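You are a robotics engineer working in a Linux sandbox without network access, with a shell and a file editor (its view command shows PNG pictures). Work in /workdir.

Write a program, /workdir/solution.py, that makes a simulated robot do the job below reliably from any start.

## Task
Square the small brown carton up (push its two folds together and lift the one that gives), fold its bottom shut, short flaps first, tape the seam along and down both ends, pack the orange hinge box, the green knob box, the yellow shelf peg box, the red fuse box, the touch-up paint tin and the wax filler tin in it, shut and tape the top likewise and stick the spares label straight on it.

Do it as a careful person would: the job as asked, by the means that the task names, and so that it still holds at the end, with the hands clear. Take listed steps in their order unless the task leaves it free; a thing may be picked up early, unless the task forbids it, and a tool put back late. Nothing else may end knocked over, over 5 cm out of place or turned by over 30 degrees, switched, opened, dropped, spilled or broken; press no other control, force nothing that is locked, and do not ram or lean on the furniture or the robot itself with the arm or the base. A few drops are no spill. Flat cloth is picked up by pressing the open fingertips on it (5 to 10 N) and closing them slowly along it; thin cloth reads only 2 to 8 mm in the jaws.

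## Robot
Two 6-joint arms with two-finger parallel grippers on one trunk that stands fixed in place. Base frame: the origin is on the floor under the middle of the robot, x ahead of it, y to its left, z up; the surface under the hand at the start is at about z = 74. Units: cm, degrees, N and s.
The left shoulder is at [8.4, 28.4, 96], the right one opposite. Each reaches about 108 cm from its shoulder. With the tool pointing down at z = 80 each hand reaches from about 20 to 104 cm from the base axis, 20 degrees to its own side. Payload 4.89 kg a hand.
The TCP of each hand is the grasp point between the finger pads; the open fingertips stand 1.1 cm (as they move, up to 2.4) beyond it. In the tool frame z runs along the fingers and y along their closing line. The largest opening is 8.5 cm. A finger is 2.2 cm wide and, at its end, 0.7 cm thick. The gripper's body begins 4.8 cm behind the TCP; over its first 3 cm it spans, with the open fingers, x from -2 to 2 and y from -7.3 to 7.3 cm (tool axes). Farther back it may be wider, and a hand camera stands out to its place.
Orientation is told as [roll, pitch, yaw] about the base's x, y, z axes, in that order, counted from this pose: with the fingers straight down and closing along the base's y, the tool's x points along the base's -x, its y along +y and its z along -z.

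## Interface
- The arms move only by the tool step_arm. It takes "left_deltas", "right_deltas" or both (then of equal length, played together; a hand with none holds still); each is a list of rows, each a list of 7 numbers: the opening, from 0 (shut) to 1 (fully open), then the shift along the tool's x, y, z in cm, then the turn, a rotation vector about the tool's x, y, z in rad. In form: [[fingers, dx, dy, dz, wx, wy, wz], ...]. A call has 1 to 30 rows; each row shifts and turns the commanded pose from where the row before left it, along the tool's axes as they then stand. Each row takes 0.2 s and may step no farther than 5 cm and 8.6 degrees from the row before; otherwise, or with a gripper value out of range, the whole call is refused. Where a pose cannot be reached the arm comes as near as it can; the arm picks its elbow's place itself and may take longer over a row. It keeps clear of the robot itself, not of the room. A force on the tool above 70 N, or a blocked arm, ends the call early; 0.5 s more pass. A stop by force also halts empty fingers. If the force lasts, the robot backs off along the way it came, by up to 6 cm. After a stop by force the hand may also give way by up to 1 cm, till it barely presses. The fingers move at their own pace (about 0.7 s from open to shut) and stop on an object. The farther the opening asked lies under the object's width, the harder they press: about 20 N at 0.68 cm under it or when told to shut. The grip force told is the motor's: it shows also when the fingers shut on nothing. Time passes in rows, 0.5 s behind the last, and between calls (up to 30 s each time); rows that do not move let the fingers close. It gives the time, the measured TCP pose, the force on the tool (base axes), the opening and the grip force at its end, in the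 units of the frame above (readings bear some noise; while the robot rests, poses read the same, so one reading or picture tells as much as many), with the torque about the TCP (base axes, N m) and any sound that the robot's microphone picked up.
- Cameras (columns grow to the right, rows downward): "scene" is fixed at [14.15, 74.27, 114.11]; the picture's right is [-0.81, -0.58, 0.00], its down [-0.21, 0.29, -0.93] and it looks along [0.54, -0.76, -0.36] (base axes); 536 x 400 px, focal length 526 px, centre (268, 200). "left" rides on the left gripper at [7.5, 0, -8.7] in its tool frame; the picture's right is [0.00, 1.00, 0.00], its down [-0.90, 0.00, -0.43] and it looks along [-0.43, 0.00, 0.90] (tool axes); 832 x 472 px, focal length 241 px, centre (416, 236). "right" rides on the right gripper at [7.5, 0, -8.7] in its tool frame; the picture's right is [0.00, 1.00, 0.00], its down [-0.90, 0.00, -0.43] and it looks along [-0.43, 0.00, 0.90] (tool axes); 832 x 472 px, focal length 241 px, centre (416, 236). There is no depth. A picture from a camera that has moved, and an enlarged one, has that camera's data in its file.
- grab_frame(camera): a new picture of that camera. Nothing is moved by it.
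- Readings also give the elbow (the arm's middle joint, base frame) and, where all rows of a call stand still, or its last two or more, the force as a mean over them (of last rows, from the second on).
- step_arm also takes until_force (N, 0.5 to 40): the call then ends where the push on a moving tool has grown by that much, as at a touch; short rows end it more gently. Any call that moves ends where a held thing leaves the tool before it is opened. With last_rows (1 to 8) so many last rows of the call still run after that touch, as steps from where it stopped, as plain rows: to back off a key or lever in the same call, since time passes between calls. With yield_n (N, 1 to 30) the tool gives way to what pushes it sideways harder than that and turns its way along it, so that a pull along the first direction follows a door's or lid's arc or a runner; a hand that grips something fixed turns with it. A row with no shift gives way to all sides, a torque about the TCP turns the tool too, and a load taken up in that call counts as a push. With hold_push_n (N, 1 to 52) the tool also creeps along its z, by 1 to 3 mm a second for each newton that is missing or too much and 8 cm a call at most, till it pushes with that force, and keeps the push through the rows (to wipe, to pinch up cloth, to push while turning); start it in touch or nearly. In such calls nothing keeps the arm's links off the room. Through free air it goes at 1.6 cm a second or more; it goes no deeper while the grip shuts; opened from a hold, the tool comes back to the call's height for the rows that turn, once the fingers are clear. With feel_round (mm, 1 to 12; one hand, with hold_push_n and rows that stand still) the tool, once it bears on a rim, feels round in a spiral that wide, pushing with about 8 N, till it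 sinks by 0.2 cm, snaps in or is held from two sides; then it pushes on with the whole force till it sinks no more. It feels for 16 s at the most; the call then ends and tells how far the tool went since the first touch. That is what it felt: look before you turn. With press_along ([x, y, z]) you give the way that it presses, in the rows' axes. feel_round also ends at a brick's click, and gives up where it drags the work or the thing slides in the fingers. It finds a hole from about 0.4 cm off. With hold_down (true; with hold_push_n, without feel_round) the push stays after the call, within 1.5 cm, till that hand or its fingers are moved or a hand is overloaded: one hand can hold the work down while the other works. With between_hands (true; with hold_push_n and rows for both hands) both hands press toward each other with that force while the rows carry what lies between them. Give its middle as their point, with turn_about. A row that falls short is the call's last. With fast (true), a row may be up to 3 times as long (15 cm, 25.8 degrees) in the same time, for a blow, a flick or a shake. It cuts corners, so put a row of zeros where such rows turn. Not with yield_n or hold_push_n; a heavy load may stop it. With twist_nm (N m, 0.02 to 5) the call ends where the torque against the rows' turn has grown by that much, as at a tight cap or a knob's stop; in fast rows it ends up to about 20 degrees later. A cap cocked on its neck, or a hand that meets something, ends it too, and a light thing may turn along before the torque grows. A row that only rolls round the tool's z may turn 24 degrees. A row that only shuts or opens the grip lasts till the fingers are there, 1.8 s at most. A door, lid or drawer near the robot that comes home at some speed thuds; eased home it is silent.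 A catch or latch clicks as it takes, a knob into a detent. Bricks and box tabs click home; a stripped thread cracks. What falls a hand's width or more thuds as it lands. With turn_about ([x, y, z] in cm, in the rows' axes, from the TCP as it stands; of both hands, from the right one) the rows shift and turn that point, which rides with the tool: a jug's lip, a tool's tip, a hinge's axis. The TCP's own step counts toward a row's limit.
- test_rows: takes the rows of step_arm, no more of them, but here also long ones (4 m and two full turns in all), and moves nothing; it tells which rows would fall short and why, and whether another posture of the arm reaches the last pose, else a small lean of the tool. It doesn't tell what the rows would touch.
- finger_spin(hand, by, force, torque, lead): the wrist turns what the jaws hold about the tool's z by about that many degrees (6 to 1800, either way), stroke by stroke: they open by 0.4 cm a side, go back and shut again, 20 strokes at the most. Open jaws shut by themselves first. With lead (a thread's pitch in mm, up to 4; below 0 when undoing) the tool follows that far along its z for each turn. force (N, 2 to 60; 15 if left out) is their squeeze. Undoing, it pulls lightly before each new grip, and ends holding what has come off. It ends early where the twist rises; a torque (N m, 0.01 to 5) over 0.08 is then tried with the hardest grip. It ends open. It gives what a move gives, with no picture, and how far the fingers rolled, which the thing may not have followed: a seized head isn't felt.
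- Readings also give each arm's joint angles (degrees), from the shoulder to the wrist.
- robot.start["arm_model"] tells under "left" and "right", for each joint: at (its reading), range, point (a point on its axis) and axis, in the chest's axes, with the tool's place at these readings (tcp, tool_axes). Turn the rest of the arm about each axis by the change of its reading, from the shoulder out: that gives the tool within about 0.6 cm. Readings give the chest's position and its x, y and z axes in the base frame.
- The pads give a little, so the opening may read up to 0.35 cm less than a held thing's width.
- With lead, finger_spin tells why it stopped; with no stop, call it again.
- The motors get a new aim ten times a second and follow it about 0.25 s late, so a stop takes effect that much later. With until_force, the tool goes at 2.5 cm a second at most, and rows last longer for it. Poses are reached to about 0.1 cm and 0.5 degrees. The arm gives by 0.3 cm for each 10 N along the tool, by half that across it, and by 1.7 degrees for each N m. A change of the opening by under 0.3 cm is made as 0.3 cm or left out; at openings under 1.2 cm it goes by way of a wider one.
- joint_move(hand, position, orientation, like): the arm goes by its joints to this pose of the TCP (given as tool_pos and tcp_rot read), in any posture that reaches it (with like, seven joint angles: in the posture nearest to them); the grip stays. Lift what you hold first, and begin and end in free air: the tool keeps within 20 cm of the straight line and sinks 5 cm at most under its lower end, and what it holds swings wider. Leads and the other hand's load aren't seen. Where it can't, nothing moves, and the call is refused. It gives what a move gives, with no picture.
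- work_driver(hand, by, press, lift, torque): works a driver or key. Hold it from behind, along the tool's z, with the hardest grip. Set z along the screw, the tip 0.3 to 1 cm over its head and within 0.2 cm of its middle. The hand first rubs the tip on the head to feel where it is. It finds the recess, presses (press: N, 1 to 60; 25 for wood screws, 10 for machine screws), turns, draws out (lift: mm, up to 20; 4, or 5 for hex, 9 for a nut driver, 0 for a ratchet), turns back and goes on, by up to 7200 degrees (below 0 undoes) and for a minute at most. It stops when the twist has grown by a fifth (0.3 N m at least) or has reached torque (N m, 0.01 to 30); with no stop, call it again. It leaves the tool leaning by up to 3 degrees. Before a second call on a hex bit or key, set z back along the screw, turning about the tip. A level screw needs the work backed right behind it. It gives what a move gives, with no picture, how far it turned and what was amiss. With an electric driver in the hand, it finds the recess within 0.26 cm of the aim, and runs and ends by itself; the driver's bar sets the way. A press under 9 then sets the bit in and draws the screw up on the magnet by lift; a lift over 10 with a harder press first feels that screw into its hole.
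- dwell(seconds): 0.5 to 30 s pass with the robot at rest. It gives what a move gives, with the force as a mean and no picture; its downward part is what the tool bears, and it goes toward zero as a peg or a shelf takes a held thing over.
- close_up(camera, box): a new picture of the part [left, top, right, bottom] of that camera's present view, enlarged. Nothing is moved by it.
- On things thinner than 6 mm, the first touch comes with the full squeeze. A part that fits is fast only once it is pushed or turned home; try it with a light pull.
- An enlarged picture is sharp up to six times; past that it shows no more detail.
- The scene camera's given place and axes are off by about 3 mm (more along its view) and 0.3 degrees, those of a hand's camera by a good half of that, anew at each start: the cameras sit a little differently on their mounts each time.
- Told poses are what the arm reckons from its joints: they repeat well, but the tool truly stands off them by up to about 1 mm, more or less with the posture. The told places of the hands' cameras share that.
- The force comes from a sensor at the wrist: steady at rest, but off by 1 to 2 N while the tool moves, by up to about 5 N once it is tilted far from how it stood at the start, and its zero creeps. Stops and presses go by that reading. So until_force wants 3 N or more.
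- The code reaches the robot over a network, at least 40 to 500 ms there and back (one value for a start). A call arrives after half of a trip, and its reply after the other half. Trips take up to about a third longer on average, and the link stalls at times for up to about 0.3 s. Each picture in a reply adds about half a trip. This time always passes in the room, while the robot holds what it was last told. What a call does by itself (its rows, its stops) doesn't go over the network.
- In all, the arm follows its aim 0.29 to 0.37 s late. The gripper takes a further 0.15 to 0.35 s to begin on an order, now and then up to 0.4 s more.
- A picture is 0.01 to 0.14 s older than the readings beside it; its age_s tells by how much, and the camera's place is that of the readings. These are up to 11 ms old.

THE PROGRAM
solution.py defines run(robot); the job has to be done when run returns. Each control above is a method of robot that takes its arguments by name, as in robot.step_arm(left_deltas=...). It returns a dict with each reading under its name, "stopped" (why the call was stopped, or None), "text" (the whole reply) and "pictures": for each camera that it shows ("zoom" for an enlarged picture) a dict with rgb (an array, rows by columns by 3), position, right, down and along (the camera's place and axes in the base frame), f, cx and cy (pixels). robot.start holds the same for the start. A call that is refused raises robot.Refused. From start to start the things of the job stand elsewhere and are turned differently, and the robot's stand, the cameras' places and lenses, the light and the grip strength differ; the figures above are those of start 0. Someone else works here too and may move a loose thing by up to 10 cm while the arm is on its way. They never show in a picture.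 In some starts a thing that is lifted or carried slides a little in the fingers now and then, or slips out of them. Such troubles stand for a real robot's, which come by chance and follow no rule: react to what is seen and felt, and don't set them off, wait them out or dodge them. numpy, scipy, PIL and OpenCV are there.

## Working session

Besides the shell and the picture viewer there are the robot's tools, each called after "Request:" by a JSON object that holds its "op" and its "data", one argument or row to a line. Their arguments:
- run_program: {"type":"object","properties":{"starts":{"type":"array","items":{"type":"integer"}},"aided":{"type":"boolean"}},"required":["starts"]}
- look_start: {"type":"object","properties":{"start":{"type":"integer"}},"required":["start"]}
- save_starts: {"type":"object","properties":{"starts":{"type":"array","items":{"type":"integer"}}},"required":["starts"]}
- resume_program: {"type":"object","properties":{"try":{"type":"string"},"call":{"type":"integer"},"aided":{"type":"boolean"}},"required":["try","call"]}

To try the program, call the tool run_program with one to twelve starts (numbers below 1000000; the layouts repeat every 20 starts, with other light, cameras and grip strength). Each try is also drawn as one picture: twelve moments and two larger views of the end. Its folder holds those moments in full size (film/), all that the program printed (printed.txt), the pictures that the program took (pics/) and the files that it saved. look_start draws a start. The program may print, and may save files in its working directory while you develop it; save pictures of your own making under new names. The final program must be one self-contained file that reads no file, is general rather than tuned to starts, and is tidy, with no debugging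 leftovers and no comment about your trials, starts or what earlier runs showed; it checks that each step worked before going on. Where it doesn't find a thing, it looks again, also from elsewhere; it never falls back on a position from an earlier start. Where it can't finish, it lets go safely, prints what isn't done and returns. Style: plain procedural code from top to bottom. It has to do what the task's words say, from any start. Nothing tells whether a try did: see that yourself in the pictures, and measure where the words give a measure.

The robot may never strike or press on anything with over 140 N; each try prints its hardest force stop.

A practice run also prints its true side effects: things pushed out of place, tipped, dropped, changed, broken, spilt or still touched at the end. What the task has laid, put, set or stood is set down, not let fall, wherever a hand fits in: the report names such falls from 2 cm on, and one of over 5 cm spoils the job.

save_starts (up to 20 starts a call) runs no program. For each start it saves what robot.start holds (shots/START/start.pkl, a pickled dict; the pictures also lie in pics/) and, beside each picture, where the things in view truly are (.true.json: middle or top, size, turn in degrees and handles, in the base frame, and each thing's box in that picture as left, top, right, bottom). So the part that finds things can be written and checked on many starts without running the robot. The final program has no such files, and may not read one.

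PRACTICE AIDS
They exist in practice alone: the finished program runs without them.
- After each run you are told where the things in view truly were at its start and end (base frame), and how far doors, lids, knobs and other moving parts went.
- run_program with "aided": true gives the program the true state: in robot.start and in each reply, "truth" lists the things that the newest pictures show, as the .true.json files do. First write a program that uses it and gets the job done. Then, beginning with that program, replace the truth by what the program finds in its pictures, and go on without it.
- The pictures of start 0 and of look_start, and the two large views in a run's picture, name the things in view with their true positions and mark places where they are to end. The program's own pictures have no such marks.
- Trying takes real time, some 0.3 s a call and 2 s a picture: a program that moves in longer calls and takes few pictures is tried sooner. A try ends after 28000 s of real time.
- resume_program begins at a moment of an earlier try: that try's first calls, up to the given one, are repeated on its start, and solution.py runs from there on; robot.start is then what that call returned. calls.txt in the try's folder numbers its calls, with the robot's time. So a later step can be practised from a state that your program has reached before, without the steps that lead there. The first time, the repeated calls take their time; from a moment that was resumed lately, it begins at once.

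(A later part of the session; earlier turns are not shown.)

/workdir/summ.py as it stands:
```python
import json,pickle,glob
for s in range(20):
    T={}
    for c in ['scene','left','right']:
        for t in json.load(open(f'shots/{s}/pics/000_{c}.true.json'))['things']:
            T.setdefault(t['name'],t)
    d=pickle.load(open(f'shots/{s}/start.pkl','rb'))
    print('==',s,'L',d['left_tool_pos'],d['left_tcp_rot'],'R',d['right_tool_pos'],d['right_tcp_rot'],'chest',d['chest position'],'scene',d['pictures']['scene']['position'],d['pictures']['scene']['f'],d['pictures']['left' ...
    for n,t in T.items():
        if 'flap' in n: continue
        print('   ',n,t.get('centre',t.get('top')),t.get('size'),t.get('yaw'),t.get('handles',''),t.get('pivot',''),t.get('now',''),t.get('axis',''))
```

Request:
{"op": "run_program", "data": {
  "starts": [0],
  "aided": true
}}

```text
start 0: the program ran to its end; ended at 9 s after 13 calls; force stops 0; side effects: none; picture: runs/002_start0/film.png
truly, at the start (base frame, cm): small brown carton middle [63.5, 0.2, 74.2], turned -90.0 degrees; orange hinge box middle [85.9, 25.4, 75.8], turned 108.0 degrees; small brown carton inside top [59.0, 0.2, 81.6], turned -90.0 degrees; green knob box middle [52.3, 38.0, 75.8], turned -6.0 degrees; yellow shelf peg box middle [60.7, 36.8, 75.3], turned -38.0 degrees; red fuse box middle [51.3, 24.7, 75.4], turned 172.0 degrees; touch-up paint tin middle [73.4, 24.5, 76.0], turned -132.0 degrees; wax filler tin middle [61.2, 15.6, 75.2], turned 25.0 degrees; spares label middle [69.3, -49.5, 81.5], turned -90.0 degrees; small brown carton back bottom flap middle [54.7, -14.2, 75.1], turned to 0.0 degrees (shut 90.0, open 0.0); small brown carton right bottom flap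 middle [55.1, -17.5, 74.4], turned to -0.0 degrees (shut 90.0, open 0.0); small brown carton back wall middle [63.5, -14.2, 75.1], turned to 178.0 degrees (shut 90.0, open 0.0); blue tape gun middle [66.4, -35.1, 76.9], turned 2.0 degrees; small brown carton back top flap middle [72.3, -14.2, 75.1], turned to 0.0 degrees (shut 90.0, open 0.0); small brown carton front bottom flap middle [54.7, 0.2, 74.2], turned to 0.0 degrees (shut 90.0, open 0.0); small brown carton left bottom flap middle [55.1, 3.5, 74.8], turned to 0.0 degrees (shut 90.0, open 0.0)
truly, at the end (base frame, cm): small brown carton middle [63.5, 0.2, 74.2], turned -90.0 degrees; orange hinge box middle [85.9, 25.4, 75.8], turned 108.0 degrees; small brown carton inside top [59.0, 0.2, 81.6], turned -90.0 degrees; green knob box middle [52.3, 38.0, 75.8], turned -6.0 degrees; yellow shelf peg box middle [60.7, 36.8, 75.3], turned -38.0 degrees; red fuse box middle [51.3, 24.7, 75.4], turned 172.0 degrees; touch-up paint tin middle [73.4, 24.5, 76.0], turned -132.0 degrees; wax filler tin middle [61.2, 15.6, 75.2], turned 25.0 degrees; spares label middle [69.3, -49.5, 81.5], turned -90.0 degrees; label dispenser middle [70.7, -49.5, 77.7], turned -90.0 degrees; blue tape gun middle [66.4, -35.1, 76.9], turned 2.0 degrees; small brown carton right wall middle [63.5, -17.5, 74.4], turned to 2.0 degrees (shut 90.0, open 0.0); small brown carton right top flap middle [71.9, -17.5, 74.4], turned to -0.0 degrees (shut 90.0, open 0.0); small brown carton right bottom flap middle [55.1, -17.5, 74.4], turned to -0.0 degrees (shut 90.0, open 0.0); small brown carton back wall middle [63.5, -14.2, 75.1], turned to 178.0 degrees (shut 90.0, open 0.0); small brown carton back top flap middle [72.3, -14.2, 75.1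], turned to 0.0 degrees (shut 90.0, open 0.0)
truly, parts that move: small brown carton back bottom flap turns from 90 (shut) to 0 (open) degrees: 0 at the start, 0 to 0 on the way, 0 at the end; small brown carton right bottom flap turns from 90 (shut) to 0 (open) degrees: -0 at the start, -0 to -0 on the way, -0 at the end; small brown carton back wall turns from 90 (shut) to 0 (open) degrees: 178 at the start, 178 to 178 on the way, 178 at the end; small brown carton back top flap turns from 90 (shut) to 0 (open) degrees: 0 at the start, 0 to 0 on the way, 0 at the end; small brown carton front bottom flap turns from 90 (shut) to 0 (open) degrees: 0 at the start, 0 to 0 on the way, 0 at the end; small brown carton left bottom flap turns from 90 (shut) to 0 (open) degrees: 0 at the start, 0 to 0 on the way, 0 at the end; small brown carton front top flap turns from 90 (shut) to 0 (open) degrees: 0 at the start, 0 to 0 on the way, 0 at the end; small brown carton left top flap turns from 90 (shut) to 0 (open) degrees: 0 at the start, 0 to 0 on the way, 0 at the end
ize": [4.6, 4.6, 4.0], "yaw": -132.0, "tilt": 0, "foot_top_z": [74.0, 78.0]}, {"name": "wax filler tin", "centre": [61.2, 15.6, 75.2], "size": [5.0, 5.0, 2.4], "yaw": 25.0, "tilt": 0, "foot_top_z": [74.0, 76.4]}, {"name": "spares label", "centre": [69.3, -49.5, 81.5], "size": [7.0, 10.5, 0.0], "yaw": -90.0, "tilt": 0, "foot_top_z": [81.4, 81.6]}, {"name": "small brown carton back bottom flap", "centre": [54.7, -14.2, 75.1], "handles": [[51.9, -17.6, 75.1]], "moves": "turns", "axis": [0.0, -1.0, 0.0], "pivot": [58.4, -14.2, 75.1], "now": 0.0, "shut_open": [90.0, 0.0]}, {"name": "small brown carton right bottom flap", "centre": [55.1, -17.5, 74.4], "handles": [[52.3, -15.2, 74.3]], "moves": "turns", "axis": [0.0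, 1.0, -0.03], "pivot": [58.8, -17.5, 74.4], "now": -0.0, "shut_open": [90.0, 0.0]}, {"name": "small brown carton back wall", "centre": [63.5, -14.2, 75.1], "moves": "turns", "axis": [-1.0, 0.0, 0.0], "pivot": [63.5, -24.7, 74.9], "now": 178.0, "shut_open": [90.0, 0.0]}, {"name": "blue tape gun", "centre": [66.4, -35.1, 76.9], "size": [30.7, 12.5, 5.8], "yaw": 2.0, "tilt": 0, "foot_top_z": [74.0, 79.8], "handles": [[57.1, -37.2, 76.9]]}, {"name": "small brown carton back top flap", "centre": [72.3, -14.2, 75.1], "handles": [[75.1, -14.2, 75.1]], "moves": "turns", "axis": [0.0, 1.0, 0.0], "pivot": [68.6, -14.2, 75.1], "now": 0.0, "shut_open": [90.0, 0.0]}, {"name": "small brown carton front bottom flap", "centre": [54.7, 0.2, 74.2], "handles": [[51.9, 3.6, 74.2]], "moves": "turns", "axis": [0.0, 1.0, 0.0], "pivot": [58.4, 0.2, 74.2], "now": 0.0, "shut_open": [90.0, 0.0]}, {"name": "small brown carton left bottom flap", "centre": [55.1, 3.5, 74.8], "handles": [[52.3, 1.2, 74.9]], "moves": "turns", "axis": [0.0, -1.0, 0.03], "pivot": [58.8, 3.5, 74.8], "now": 0.0, "shut_open": [90.0, 0.0]}]
clock: 3.0
left_tool_pos: [51.05, 36.25, 106.62]
left_tcp_rot: [0.0, 0.0, 0.0]
left_force: [-0.2, 0.1, -0.1]
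left_moment: [-0.01, -0.03, 0.0]
left_width: 8.52
left_gripper_force: 0.0
left_joint angles: [-9.8, -6.9, 0.0, 107.7, 100.8, 90.0, -9.9]
left_elbow: [1.11, 40.4, 138.19]
right_tool_pos: [72.02, -7.96, 110.03]
right_tcp_rot: [-0.3, -34.7, 0.2]
right_force: [-0.5, 0.2, -0.7]
right_moment: [-0.04, -0.16, -0.02]
right_width: 8.52
right_gripper_force: 0.1
right_joint angles: [20.7, 20.6, 0.0, 86.1, 139.6, 101.8, 17.1]
right_elbow: [19.8, -36.0, 135.82]
chest position: [-0.01, 0.03, 95.99]
chest axes: [[1.0, 0.0001, 0.0], [-0.0001, 1.0, -0.0001], [0.0, 0.0001, 1.0]]
```

```bash
cd /workdir; ls -R runs/002_start0; cat runs/002_start0/calls.txt
```

```text
runs/002_start0:
calls.txt
carton_scene.png
film
film.png
gun_right.png
gun_scene.png
p1.png
p1z.png
p2.png
p2z.png
p3.png
p3z.png
pics
poster.png
printed.txt
solution.py

runs/002_start0/film:
00_0s.png
01_0s.png
02_0s.png
03_5s.png
04_5s.png
05_5s.png
06_5s.png
07_5s.png
08_5s.png
09_9s.png
10_9s.png
11_9s.png

runs/002_start0/pics:
000_left.json
000_left.png
000_right.json
000_right.png
000_scene.json
000_scene.png
001_zoom.json
001_zoom.png
002_zoom.json
002_zoom.png
003_zoom.json
003_zoom.png
004_zoom.json
004_zoom.png
006_right.json
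006_right.png
007_zoom.json
007_zoom.png
010_right.json
010_right.png
011_zoom.json
011_zoom.png
013_right.json
013_right.png
014_zoom.json
014_zoom.png
1 0.1 s close_up
2 0.4 s close_up
3 0.7 s close_up
4 1.0 s close_up
5 3.0 s joint_move
6 3.1 s grab_frame
7 3.5 s close_up
8 5.3 s joint_move
9 5.4 s grab_frame
10 5.8 s close_up
11 8.1 s joint_move
12 8.3 s grab_frame
13 8.7 s close_up
```

View /workdir/runs/002_start0/poster.png

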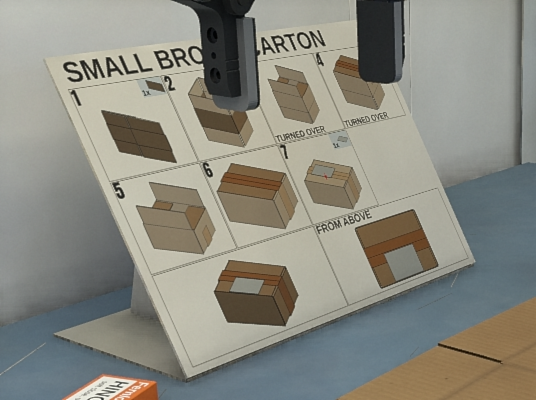

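View /workdir/runs/002_start0/p1z.png

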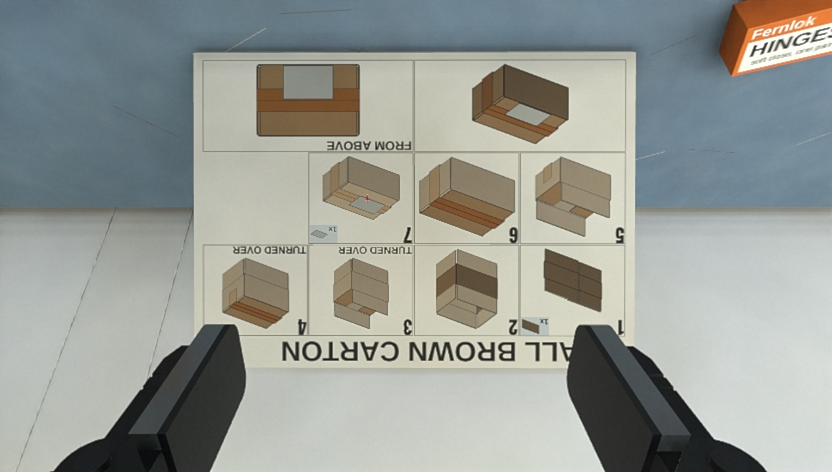

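View /workdir/runs/002_start0/gun_scene.png

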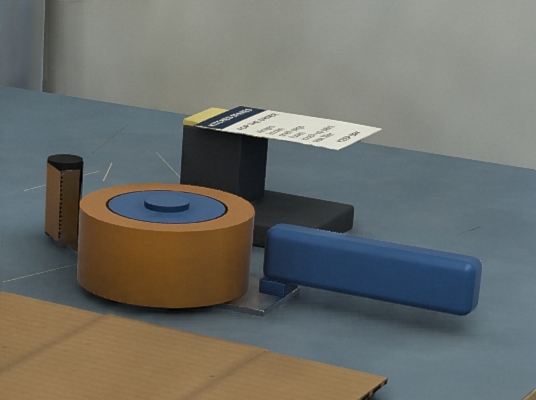

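View /workdir/runs/002_start0/p2z.png

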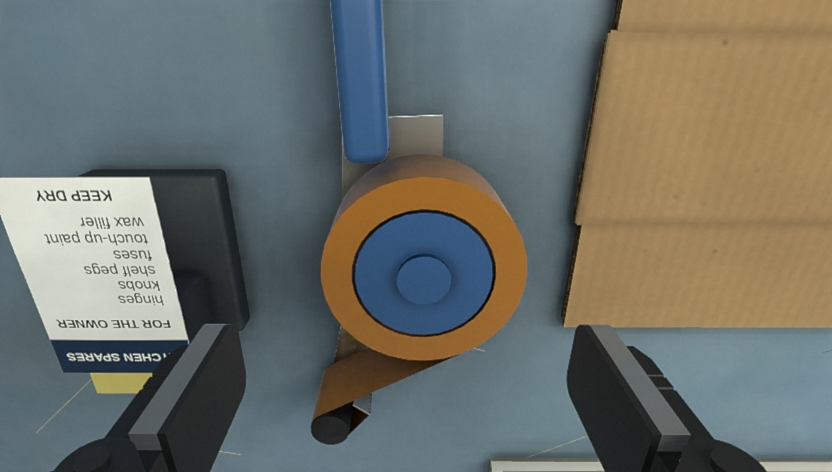

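View /workdir/runs/002_start0/p3z.png

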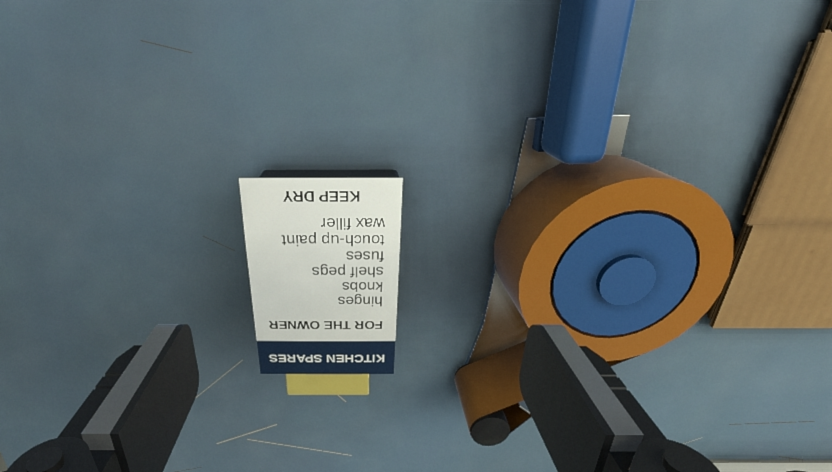

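View /workdir/runs/002_start0/carton_scene.png

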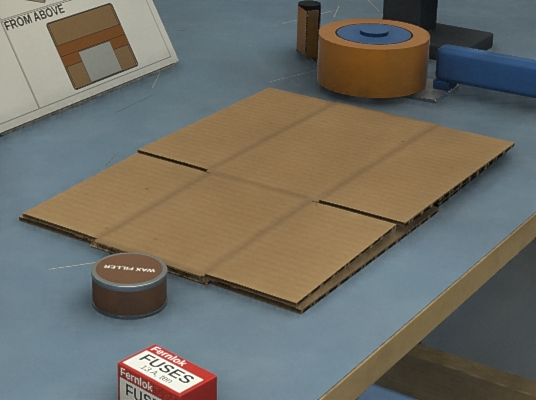

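```bash
cd /workdir; cat > solution.py <<'E'
import numpy as np, json
from scipy.spatial.transform import Rotation as Rot
from PIL import Image
R0=np.diag([-1.,1,-1])
def ori(r): return Rot.from_euler('xyz',r,degrees=True).as_matrix()@R0
def proj(p,P):
    d=np.array(P)-p['position']; z=d@p['along']
    return np.array([p['cx']+p['f']*(d@p['right'])/z,p['cy']+p['f']*(d@p['down'])/z]),z
def run(robot):
    def save(r,n,c='zoom',flip=True):
        im=r['pictures'][c]['rgb']
        Image.fromarray(im[::-1,::-1] if flip else im).save(n+'.png')
    def zoom(h,P,half,n):
        p=robot.grab_frame(camera=h)['pictures'][h]
        u,z=proj(p,P); w=half*p['f']/z
        b=[max(0,u[0]-w*1.76),max(0,u[1]-w),min(832,u[0]+w*1.76),min(472,u[1]+w)]
        save(robot.close_up(camera=h,box=[int(x) for x in b]),n)
    r=robot.joint_move(hand='right',position=[80,-8,103],orientation=[0,-35,0])
    save(robot.grab_frame(camera='right'),'p1','right')
    save(robot.close_up(camera='right',box=[290,90,420,200]),'p1a')
    save(robot.close_up(camera='right',box=[410,90,540,200]),'p1b')
    save(robot.close_up(camera='right',box=[290,190,420,300]),'p1c')
    save(robot.close_up(camera='right',box=[410,190,540,300]),'p1d')
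    r=robot.joint_move(hand='right',position=[84,-35,92],orientation=[0,20,0])
    zoom('right',[79,-37,77],5,'g1')
    zoom('right',[68,-35,77],18,'g1b')
    r=robot.joint_move(hand='right',position=[80,-22,86],orientation=[0,-30,-90])
    zoom('right',[79,-37,77],5,'g2')
    zoom('right',[68,-35,77],12,'g2b')
    r=robot.joint_move(hand='right',position=[80,-22,100],orientation=[0,0,0])
    r=robot.joint_move(hand='right',position=[82,-52,90],orientation=[0,-20,90])
    zoom('right',[79,-37,77],5,'g3')
    zoom('right',[68,-35,77],12,'g3b')
    r=robot.joint_move(hand='right',position=[70,-62,95],orientation=[0,-20,90])
    r=robot.joint_move(hand='right',position=[70,-62,81],orientation=[0,-50,90])
    zoom('right',[69,-49,80],7,'l1')
E
```

```text
(no output)
```

Request:
{"op": "run_program", "data": {
  "starts": [0],
  "aided": true
}}

```text
start 0: the program ran to its end; ended at 24 s after 26 calls; force stops 0; side effects: none; picture: runs/003_start0/film.png
truly, at the start (base frame, cm): small brown carton middle [63.5, 0.2, 74.2], turned -90.0 degrees; orange hinge box middle [85.9, 25.4, 75.8], turned 108.0 degrees; small brown carton inside top [59.0, 0.2, 81.6], turned -90.0 degrees; green knob box middle [52.3, 38.0, 75.8], turned -6.0 degrees; yellow shelf peg box middle [60.7, 36.8, 75.3], turned -38.0 degrees; red fuse box middle [51.3, 24.7, 75.4], turned 172.0 degrees; touch-up paint tin middle [73.4, 24.5, 76.0], turned -132.0 degrees; wax filler tin middle [61.2, 15.6, 75.2], turned 25.0 degrees; spares label middle [69.3, -49.5, 81.5], turned -90.0 degrees; small brown carton back bottom flap middle [54.7, -14.2, 75.1], turned to 0.0 degrees (shut 90.0, open 0.0); small brown carton right bottom flap middle [55.1, -17.5,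 74.4], turned to -0.0 degrees (shut 90.0, open 0.0); small brown carton back wall middle [63.5, -14.2, 75.1], turned to 178.0 degrees (shut 90.0, open 0.0); blue tape gun middle [66.4, -35.1, 76.9], turned 2.0 degrees; small brown carton back top flap middle [72.3, -14.2, 75.1], turned to 0.0 degrees (shut 90.0, open 0.0); small brown carton front bottom flap middle [54.7, 0.2, 74.2], turned to 0.0 degrees (shut 90.0, open 0.0); small brown carton left bottom flap middle [55.1, 3.5, 74.8], turned to 0.0 degrees (shut 90.0, open 0.0)
truly, at the end (base frame, cm): small brown carton middle [63.5, 0.2, 74.2], turned -90.0 degrees; orange hinge box middle [85.9, 25.4, 75.8], turned 108.0 degrees; small brown carton inside top [59.0, 0.2, 81.6], turned -90.0 degrees; green knob box middle [52.3, 38.0, 75.8], turned -6.0 degrees; yellow shelf peg box middle [60.7, 36.8, 75.3], turned -38.0 degrees; red fuse box middle [51.3, 24.7, 75.4], turned 172.0 degrees; touch-up paint tin middle [73.4, 24.5, 76.0], turned -132.0 degrees; wax filler tin middle [61.2, 15.6, 75.2], turned 25.0 degrees; spares label middle [69.3, -49.5, 81.5], turned -90.0 degrees; label dispenser middle [70.7, -49.5, 77.7], turned -90.0 degrees; blue tape gun middle [66.4, -35.1, 76.9], turned 2.0 degrees
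truly, parts that move: small brown carton back bottom flap turns from 90 (shut) to 0 (open) degrees: 0 at the start, 0 to 0 on the way, 0 at the end; small brown carton right bottom flap turns from 90 (shut) to 0 (open) degrees: -0 at the start, -0 to -0 on the way, -0 at the end; small brown carton back wall turns from 90 (shut) to 0 (open) degrees: 178 at the start, 178 to 178 on the way, 178 at the end; small brown carton back top flap turns from 90 (shut) to 0 (open) degrees: 0 at the start, 0 to 0 on the way, 0 at the end; small brown carton front bottom flap turns from 90 (shut) to 0 (open) degrees: 0 at the start, 0 to 0 on the way, 0 at the end; small brown carton left bottom flap turns from 90 (shut) to 0 (open) degrees: 0 at the start, 0 to 0 on the way, 0 at the end; small brown carton front top flap turns from 90 (shut) to 0 (open) degrees: 0 at the start, 0 to 0 on the way, 0 at the end; small brown carton left top flap turns from 90 (shut) to 0 (open) degrees: 0 at the start, 0 to 0 on the way, 0 at the end
```

```bash
cd /workdir; cat > mont.py <<'E'
import sys
from PIL import Image
def mont(files,out,cols,w=None):
    ims=[Image.open(f).convert('RGB') for f in files]
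    if w: ims=[i.resize((w,int(i.height*w/i.width)),Image.LANCZOS) for i in ims]
    W=max(i.width for i in ims);H=max(i.height for i in ims)
    M=Image.new('RGB',(W*cols,H*((len(ims)+cols-1)//cols)))
    for k,i in enumerate(ims): M.paste(i,((k%cols)*W,(k//cols)*H))
    M.save(out)
if __name__=='__main__':
    mont(sys.argv[4:],sys.argv[1],int(sys.argv[2]),int(sys.argv[3]))
E
cd runs/003_start0; python3 ../../mont.py ../../v/a.png 2 0 p1d.png p1c.png p1b.png p1a.png;  python3 ../../mont.py ../../v/b.png 2 0 g1.png g1b.png g2.png g2b.png g3.png l1.png
```

```text
(no output)
```

View /workdir/v/a.png

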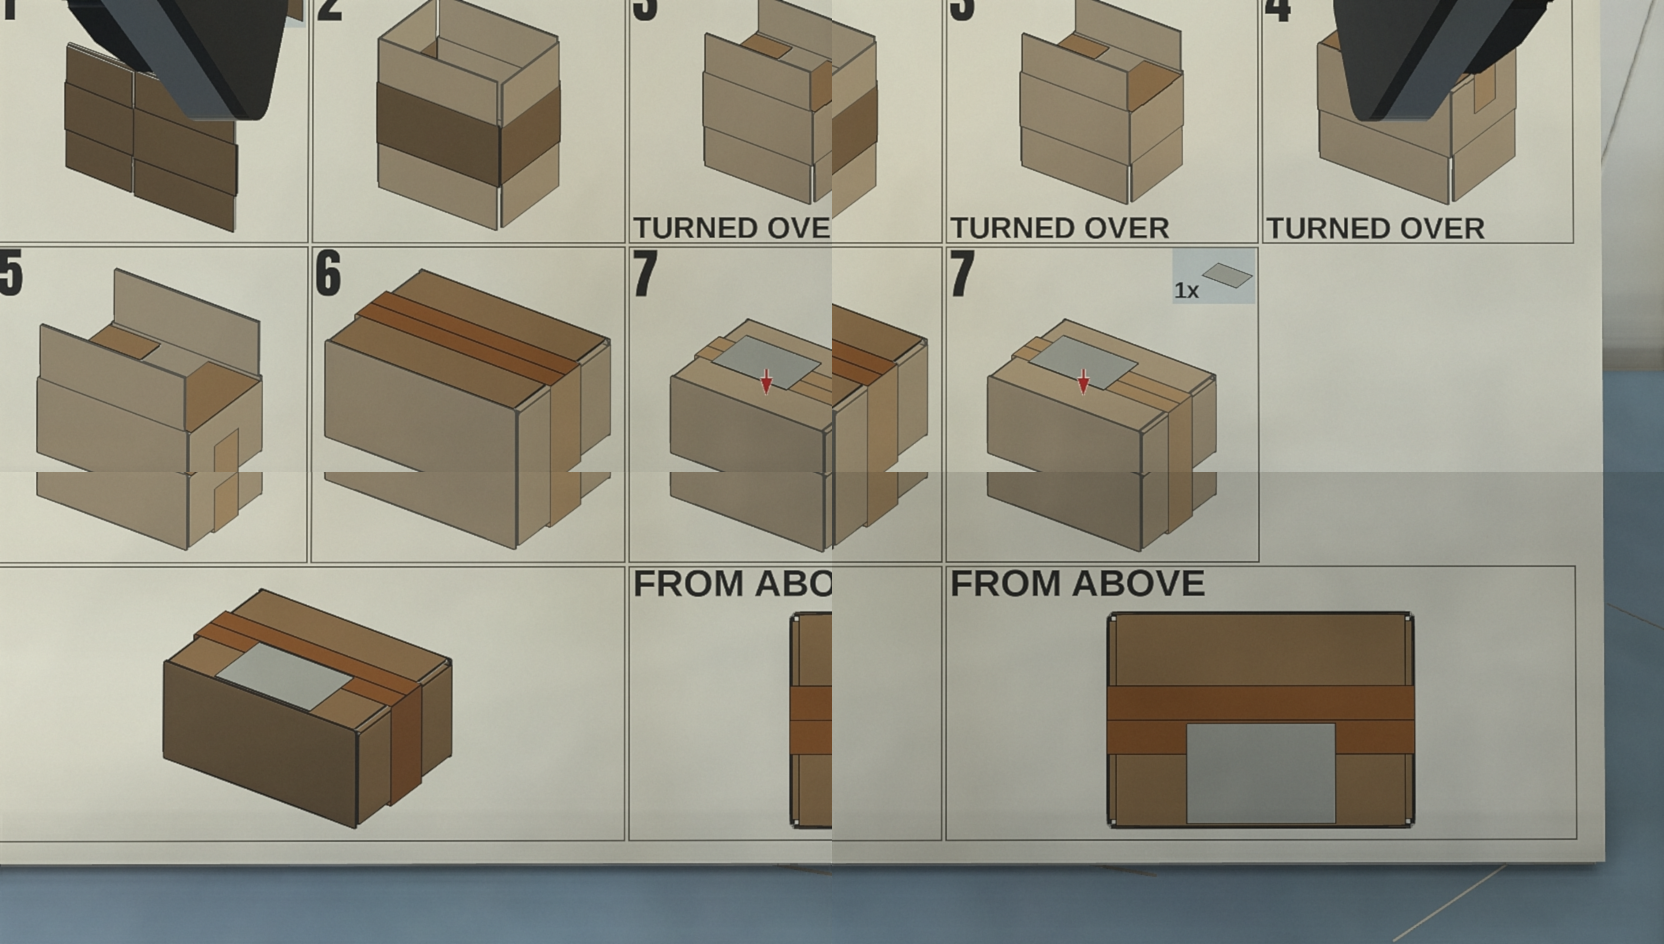

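View /workdir/v/b.png

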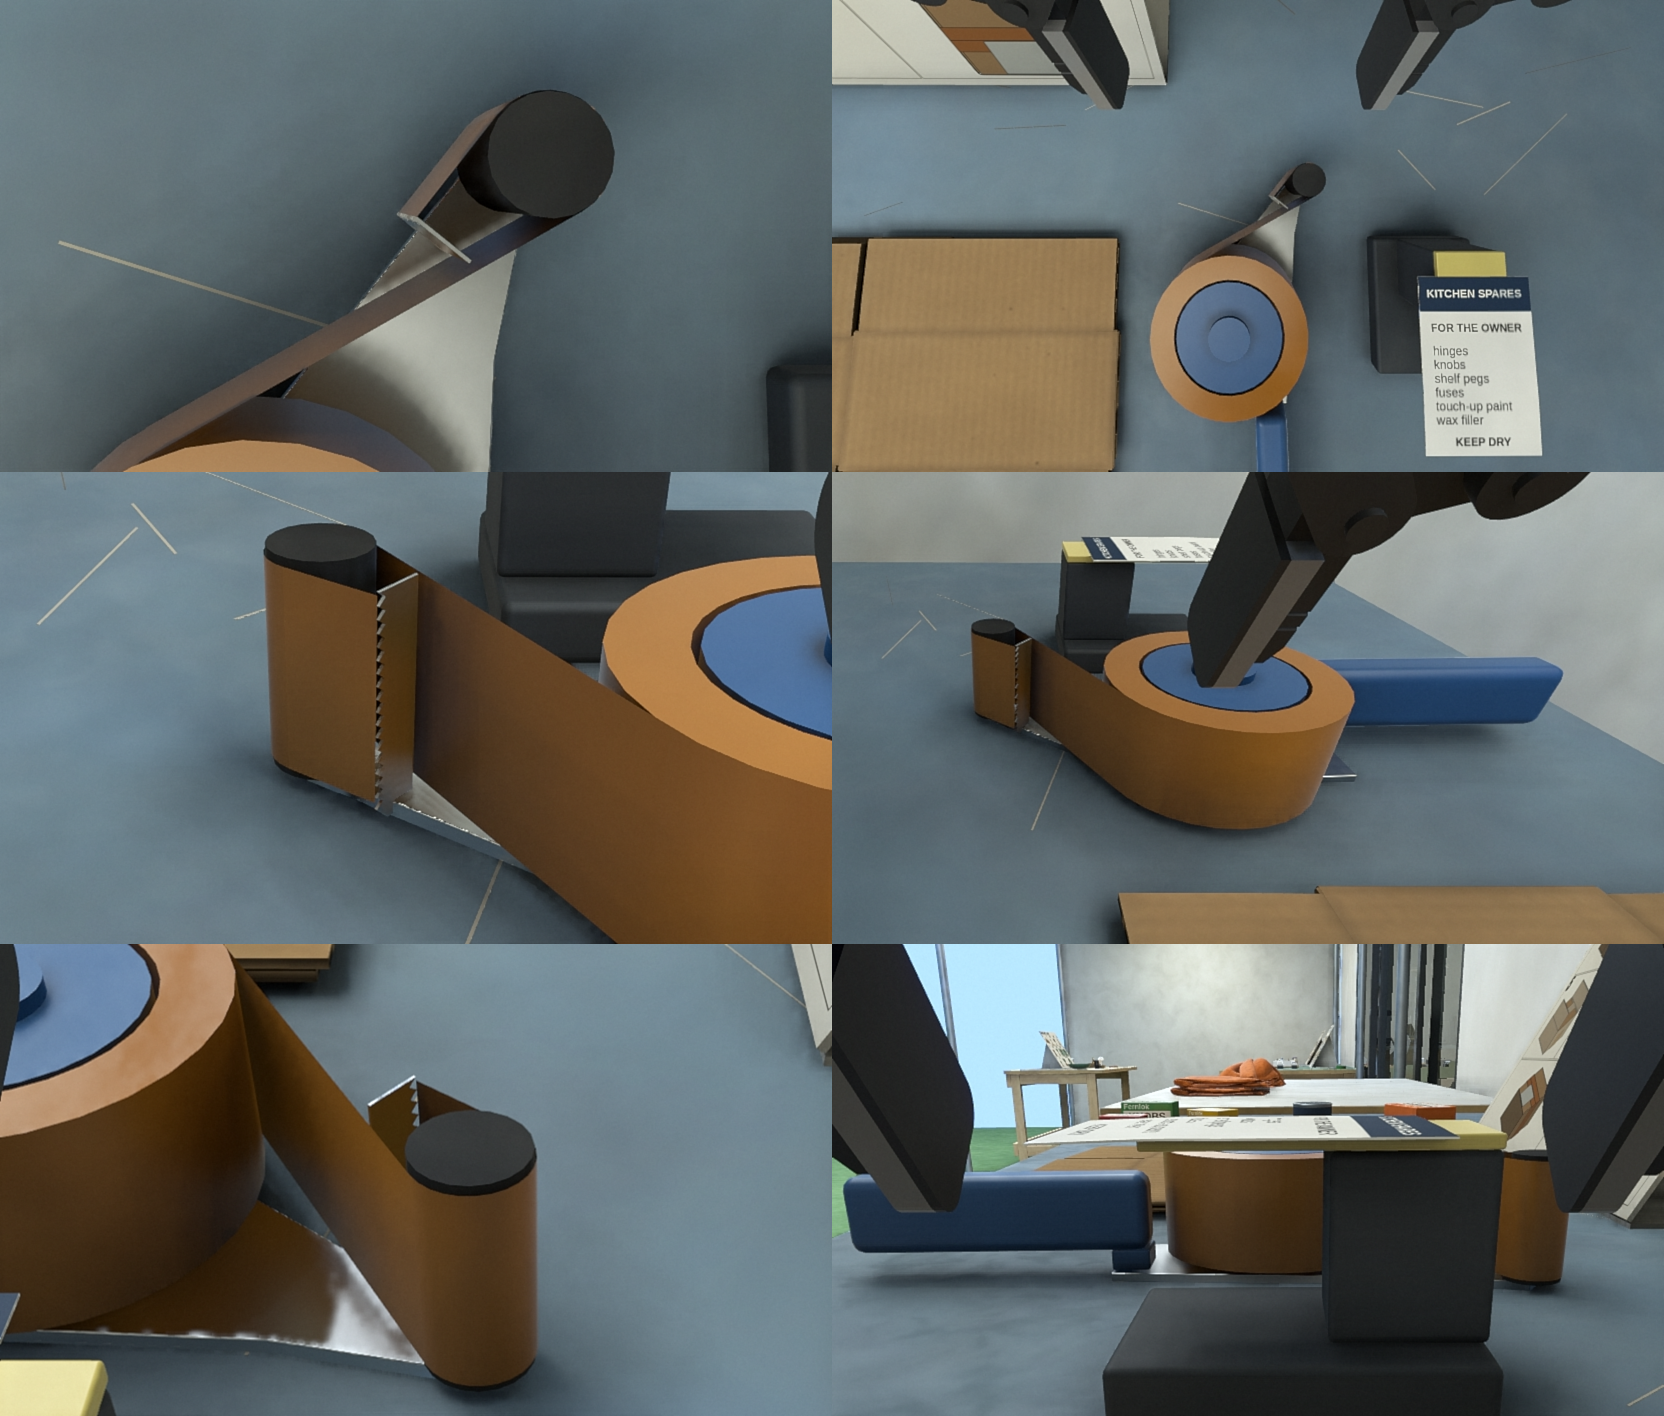

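```bash
cd /workdir
cat > xlib.py <<'E'
import numpy as np, json, time
from scipy.spatial.transform import Rotation as Rot
from PIL import Image
np.set_printoptions(precision=2,suppress=True,linewidth=200)
R0=np.diag([-1.,1,-1])
A=lambda *a: np.array(a,float)
def ori(*r): return Rot.from_euler('xyz',r,degrees=True).as_matrix()@R0
def rpy(R): return Rot.from_matrix(R@R0).as_euler('xyz',degrees=True)
def rot(axis,deg):
    axis=np.array(axis,float); return Rot.from_rotvec(axis/np.linalg.norm(axis)*np.radians(deg)).as_matrix()
X,Y,Z=np.eye(3)
def unit(v): return np.array(v,float)/np.linalg.norm(v)
def axes(z,y):
    z=unit(z); y=unit(np.array(y,float)-z*(z@np.array(y,float))); return np.column_stack([np.cross(y,z),y,z])
S={}
def init(robot):
    S['robot']=robot; S['r']=robot.start
    for h in('left','right'):
        S[h]=meas(h); S[h+'_g']=min(1,robot.start[h+'_width']/8.5)
    S['truth']={t['name'].replace('small brown carton','c'):t for t in robot.start.get('truth',[])}
def meas(h): return np.array(S['r'][h+'_tool_pos'],float),ori(*S['r'][h+'_tcp_rot'])
def F(h): return np.array(S['r'][h+'_force'])
def took(r):
    if 'left_tool_pos' in r: S['r']=r
    for t in r.get('truth',[]) or []: S['truth'][t['name'].replace('small brown carton','c')]=t
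    return r
def interp(a,b,n):
    dv=Rot.from_matrix(a[1].T@b[1]).as_rotvec()
    return [(a[0]+(b[0]-a[0])*k/n,a[1]@Rot.from_rotvec(dv*k/n).as_matrix()) for k in range(1,n+1)]
def nsteps(a,b,v,w):
    return max(1,int(np.ceil(max(np.linalg.norm(b[0]-a[0])/v,np.degrees(Rot.from_matrix(a[1].T@b[1]).magnitude())/w)-1e-6)))
def play(left=None,right=None,lg=None,rg=None,**kw):
    P={h:p for h,p in(('left',left),('right',right)) if p is not None}
    if lg is not None: S['left_g']=lg
    if rg is not None: S['right_g']=rg
    n=max(len(p) for p in P.values())
    for h in P: P[h]=list(P[h])+[P[h][-1]]*(n-len(P[h]))
    for i in range(0,n,30):
        args={}
        for h in P:
            cur=S[h]; rows=[]
            for p,R in P[h][i:i+30]:
                rows.append([float(S[h+'_g'])]+[float(x) for x in cur[1].T@(p-cur[0])]+[float(x) for x in Rot.from_matrix(cur[1].T@R).as_rotvec()]); cur=(p,R)
            args[h+'_deltas']=rows; S[h]=cur
        r=took(S['robot'].step_arm(**args,**kw))
        if r['stopped'] or 'hold_push_n' in kw or 'yield_n' in kw:
            for h in P: S[h]=meas(h)
        if r['stopped']:
            print('   stopped:',r['stopped']); break
    return r
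def go(left=None,right=None,v=4.,w=8.,**kw):
    T={h:(np.array(p[0],float),S[h][1] if p[1] is None else p[1]) for h,p in(('left',left),('right',right)) if p is not None}
    n=max(nsteps(S[h],T[h],v,w) for h in T)
    return play(**{h:interp(S[h],T[h],n) for h in T},**kw)
def shift(h,d,**kw): return go(**{h:(S[h][0]+np.array(d,float),None)},**kw)
def grip(h,g,n=1):
    S[h+'_g']=g; return play(**{h:[S[h]]*n})
def jmove(h,p,R,**kw):
    r=took(S['robot'].joint_move(hand=h,position=[float(x) for x in p],orientation=[float(x) for x in rpy(R)],**kw)); S[h]=(np.array(p,float),R); return r
def rep(tag=''):
    r=S['r']
    print(f"[{tag}] t={r['clock']}",*[f"| {h[0].upper()} p{A(*r[h+'_tool_pos'])} e{meas(h)[0]-S[h][0]} F{A(*r[h+'_force'])} w{r[h+'_width']}" for h in('left','right')])
def proj(p,P):
    d=np.array(P)-p['position']; z=d@p['along']
    return np.array([p['cx']+p['f']*(d@p['right'])/z,p['cy']+p['f']*(d@p['down'])/z]),z
def snap(n,cam='scene',at=None,half=20):
    rb=S['robot']
    if at is None: r=took(rb.grab_frame(camera=cam)); im=r['pictures'][cam]['rgb']
    else:
        if cam=='scene': p=S.get('scene') or rb.grab_frame(camera='scene')['pictures']['scene']; S['scene']=p; W,H=536,400
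        else:
            q,R=meas(cam); W,H=832,472
            p=dict(position=q+R@A(7.5,0,-8.7),right=R[:,1],down=R@A(-.9024,0,-.431),along=R@A(-.431,0,.9024),f=241.3,cx=416,cy=236)
        u,z=proj(p,at); w=half*p['f']/z
        b=[max(0,u[0]-w*W/H),max(0,u[1]-w),min(W,u[0]+w*W/H),min(H,u[1]+w)]
        r=took(rb.close_up(camera=cam,box=[int(x) for x in b])); im=r['pictures']['zoom']['rgb']
    if n: Image.fromarray(im if cam=='scene' else im[::-1,::-1]).save(n+'.png')
    return r
def tru(r,tag='',only=None):
    o=[]
    for t in r.get('truth',[]):
        n=t['name'].replace('small brown carton','c')
        if 'now' in t: o.append(f"{''.join(w[0] for w in n.split()[1:])}={t['now']:.0f}")
        elif n=='c' or (only and any(k in n for k in only)): o.append(f"{n}{t['centre']} y{t['yaw']} t{t['tilt']}")
    print('   truth',tag,' '.join(o))
E
cat > mk.sh <<'E'
#!/bin/bash
cd /workdir; cat xlib.py $1 > solution.py
E
chmod +x mk.sh
cat > e1.py <<'E'
def run(robot):
    init(robot)
    C=A(63.5,0.2,74)
    RL=rot(X,-25)@ori(0,0,0); RR=ori(0,0,0)
    print(RL[:,2])
    t0=time.time()
    tipL=A(66,11.9,74.15); tipR=A(63.5,-26.6,74.2)
    r=go(left=(tipL-RL[:,2]*2.4+A(0,0,8),RL),right=(tipR+A(0,0,12),RR),lg=0,rg=0)
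    print(r['text'],r.keys(),r.get('pictures',{}).keys(),time.time()-t0)
    rep('above')
    r=shift('right',[0,0,-12],v=.5,until_force=4); rep('touch R'); print(r['text'])
    r=shift('right',[0,0,.3]); rep('up')
    r=shift('right',[0,0,0]); rep('still')
    r=shift('right',[0,0,1]); rep('up')
    tru(snap('a',at=C+A(0,-5,5)))
    print(time.time()-t0)
E
./mk.sh e1.py
```

```text
(no output)
```

Request:
{"op": "run_program", "data": {
  "starts": [0],
  "aided": true
}}

```text
start 0: the program ran to its end; ended at 11 s after 7 calls; force stops 0; side effects: none; picture: runs/004_start0/film.png
truly, at the start (base frame, cm): small brown carton middle [63.5, 0.2, 74.2], turned -90.0 degrees; orange hinge box middle [85.9, 25.4, 75.8], turned 108.0 degrees; small brown carton inside top [59.0, 0.2, 81.6], turned -90.0 degrees; green knob box middle [52.3, 38.0, 75.8], turned -6.0 degrees; yellow shelf peg box middle [60.7, 36.8, 75.3], turned -38.0 degrees; red fuse box middle [51.3, 24.7, 75.4], turned 172.0 degrees; touch-up paint tin middle [73.4, 24.5, 76.0], turned -132.0 degrees; wax filler tin middle [61.2, 15.6, 75.2], turned 25.0 degrees; spares label middle [69.3, -49.5, 81.5], turned -90.0 degrees; small brown carton back bottom flap middle [54.7, -14.2, 75.1], turned to 0.0 degrees (shut 90.0, open 0.0); small brown carton right bottom flap middle [55.1, -17.5, 74.4], turned to -0.0 degrees (shut 90.0, open 0.0); small brown carton back wall middle [63.5, -14.2, 75.1], turned to 178.0 degrees (shut 90.0, open 0.0); blue tape gun middle [66.4, -35.1, 76.9], turned 2.0 degrees; small brown carton back top flap middle [72.3, -14.2, 75.1], turned to 0.0 degrees (shut 90.0, open 0.0); small brown carton front bottom flap middle [54.7, 0.2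, 74.2], turned to 0.0 degrees (shut 90.0, open 0.0); small brown carton left bottom flap middle [55.1, 3.5, 74.8], turned to 0.0 degrees (shut 90.0, open 0.0)
truly, at the end (base frame, cm): small brown carton middle [63.5, 0.2, 74.2], turned -90.0 degrees; orange hinge box middle [85.9, 25.4, 75.8], turned 108.0 degrees; small brown carton inside top [59.0, 0.2, 81.6], turned -90.0 degrees; green knob box middle [52.3, 38.0, 75.8], turned -6.0 degrees; yellow shelf peg box middle [60.7, 36.8, 75.3], turned -38.0 degrees; red fuse box middle [51.3, 24.7, 75.4], turned 172.0 degrees; touch-up paint tin middle [73.4, 24.5, 76.0], turned -132.0 degrees; wax filler tin middle [61.2, 15.6, 75.2], turned 25.0 degrees; spares label middle [69.3, -49.5, 81.5], turned -90.0 degrees; small brown carton right wall middle [63.5, -17.5, 74.4], turned to 2.0 degrees (shut 90.0, open 0.0); blue tape gun middle [66.4, -35.1, 76.9], turned 2.0 degrees; small brown carton back wall middle [63.5, -14.2, 75.1], turned to 178.0 degrees (shut 90.0, open 0.0); small brown carton right bottom flap middle [55.1, -17.5, 74.4], turned to -0.0 degrees (shut 90.0, open 0.0); small brown carton left wall middle [63.5, 3.5, 74.8], turned to 2.0 degrees (shut 90.0, open 0.0); small brown carton left top flap middle [71.9, 3.5, 74.8], turned to 0.0 degrees (shut 90.0, open 0.0); small brown carton back bottom flap middle [54.7, -14.2, 75.1], turned to 0.0 degrees (shut 90.0, open 0.0)
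truly, parts that move: small brown carton back bottom flap turns from 90 (shut) to 0 (open) degrees: 0 at the start, 0 to 0 on the way, 0 at the end; small brown carton right bottom flap turns from 90 (shut) to 0 (open) degrees: -0 at the start, -0 to -0 on the way, -0 at the end; small brown carton back wall turns from 90 (shut) to 0 (open) degrees: 178 at the start, 178 to 178 on the way, 178 at the end; small brown carton back top flap turns from 90 (shut) to 0 (open) degrees: 0 at the start, 0 to 0 on the way, 0 at the end; small brown carton front bottom flap turns from 90 (shut) to 0 (open) degrees: 0 at the start, 0 to 0 on the way, 0 at the end; small brown carton left bottom flap turns from 90 (shut) to 0 (open) degrees: 0 at the start, 0 to 0 on the way, 0 at the end; small brown carton left wall turns from 90 (shut) to 0 (open) degrees: 2 at the start, 2 to 2 on the way, 2 at the end; small brown carton left top flap turns from 90 (shut) to 0 (open) degrees: 0 at the start, 0 to 0 on the way, 0 at the end
01, 0.01, 95.99]
chest axes: [[1.0, -0.0001, 0.0], [0.0001, 1.0, 0.0001], [0.0, -0.0001, 1.0]] dict_keys(['stopped', 'text', 'clock', 'left_tool_pos', 'left_tcp_rot', 'left_force', 'left_moment', 'left_width', 'left_gripper_force', 'left_joint angles', 'left_elbow', 'right_tool_pos', 'right_tcp_rot', 'right_force', 'right_moment', 'right_width', 'right_gripper_force', 'right_joint angles', 'right_elbow', "left joints allow a turn about the tool's z of", "right joints allow a turn about the tool's z of", 'chest position', 'chest axes', 'truth', 'pictures']) dict_keys([]) 2.0414299964904785
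[above] t=2.5 | L p[65.92 12.9  84.3 ] e[-0.08 -0.01 -0.03] F[-1.2 -0.1 -0.7] w0.0 | R p[ 63.49 -26.59  86.21] e[-0.01  0.01  0.01] F[ 0.1 -0.3  0.4] w0.0
   stopped: stopped in row 22 (right hand): the force on the tool changed by as much as was asked; the commanded pose now lies on the row's line, as far along as the tool got
[touch R] t=7.5 | L p[65.94 12.91 84.26] e[-0.06 -0.   -0.07] F[-1.2  0.2 -0.3] w0.0 | R p[ 63.47 -26.54  76.41] e[0. 0. 0.] F[ 0.3 -0.1  0.7] w0.0
clock: 7.5
left_tool_pos: [65.94, 12.91, 84.26]
left_tcp_rot: [-24.8, 0.0, -0.2]
left_force: [-1.2, 0.2, -0.3]
left_moment: [-0.01, -0.12, 0.14]
left_width: 0.0
left_gripper_force: 16.0
left_joint angles: [5.2, 31.8, 0.0, 100.4, 134.4, 65.3, 5.5]
left_elbow: [28.2, 39.31, 132.1]
right_tool_pos: [63.47, -26.54, 76.41]
right_tcp_rot: [0.0, -0.1, 0.0]
right_force: [0.3, -0.1, 0.7]
right_moment: [0.01, 0.02, 0.02]
right_width: 0.0
right_gripper_force: 16.0
right_joint angles: [2.0, 33.8, 0.0, 107.9, 141.7, 90.0, 2.1]
right_elbow: [29.59, -40.51, 131.3]
right joints allow a turn about the tool's z of: [170.0, -170.0]
chest position: [-0.01, 0.02, 95.99]
chest axes: [[1.0, 0.0, 0.0], [0.0, 1.0, 0.0], [0.0, 0.0, 1.0]]
stopped in row 22 (right hand): the force on the tool changed by as much as was asked; the commanded pose now lies on the row's line, as far along as the tool got
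[up] t=8.4 | L p[65.94 12.91 84.27] e[-0.06 -0.   -0.06] F[-1.5 -0.3 -0.1] w0.0 | R p[ 63.48 -26.54  76.72] e[0.01 0.   0.01] F[0.2 0.2 0. ] w0.0
[still] t=9.4 | L p[65.94 12.91 84.27] e[-0.06 -0.   -0.06] F[-1.6  0.1 -0.3] w0.0 | R p[ 63.48 -26.54  76.7 ] e[ 0.01  0.   -0.01] F[0. 0. 0.] w0.0
[up] t=10.3 | L p[65.94 12.92 84.27] e[-0.06  0.01 -0.06] F[-1.1  0.3 -0.4] w0.0 | R p[ 63.46 -26.57  77.64] e[-0.01 -0.03 -0.07] F[ 0.4 -0.3 -0.1] w0.0
   truth  c[63.5, 0.2, 74.2] y-90.0 t0 bw=178 rbf=-0 lw=2 ltf=0 bbf=0 btf=0
9.344949722290039
```

```bash
cd /workdir; cat > e1.py <<'E'
def run(robot):
    init(robot)
    C=A(63.5,0.2,74)
    RL=rot(X,-25)@ori(0,0,0); RR=ori(0,0,0)
    tipL=A(65,11.5,74.45); tipR=A(63.5,-26.3,74.2)
    go(left=(tipL-RL[:,2]*2.4+A(0,0,8),RL),right=(tipR+A(0,0,12),RR),lg=0,rg=0)
    go(left=(tipL-RL[:,2]*2.4,RL),right=(tipR+A(0,0,2.4),RR),v=2)
    rep('down')
    shift('right',[0,3,0],v=.2,until_force=4); rep('push')
    tru(snap('a',at=C+A(0,-5,5)))
    p0=S['right'][0].copy()
    def arc(a0,a1):
        return [(p0+A(0,14.5*(np.cos(np.radians(2))-np.cos(np.radians(a))),14.5*(np.sin(np.radians(a))-np.sin(np.radians(2)))),RR) for a in np.linspace(a0,a1,int(abs(a1-a0)/3)+1)[1:]]
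    a=2
    for k,b in enumerate([10,25,45,70,90]):
        play(right=arc(a,b)); a=b; rep(f'a{b}')
        tru(snap(f'b{k}',at=C+A(0,-5,5)))
    shift('right',[0,-3,0],v=.5); rep('back')
    tru(snap(f'c0',at=C+A(0,-5,5)))
    shift('right',[0,-6,0],v=.5); rep('back')
    tru(snap(f'c1',at=C+A(0,-5,5)))
    robot.dwell(seconds=10)
    tru(snap(f'c2',at=C+A(0,-5,5)))
E
./mk.sh e1.py
```

```text
(no output)
```

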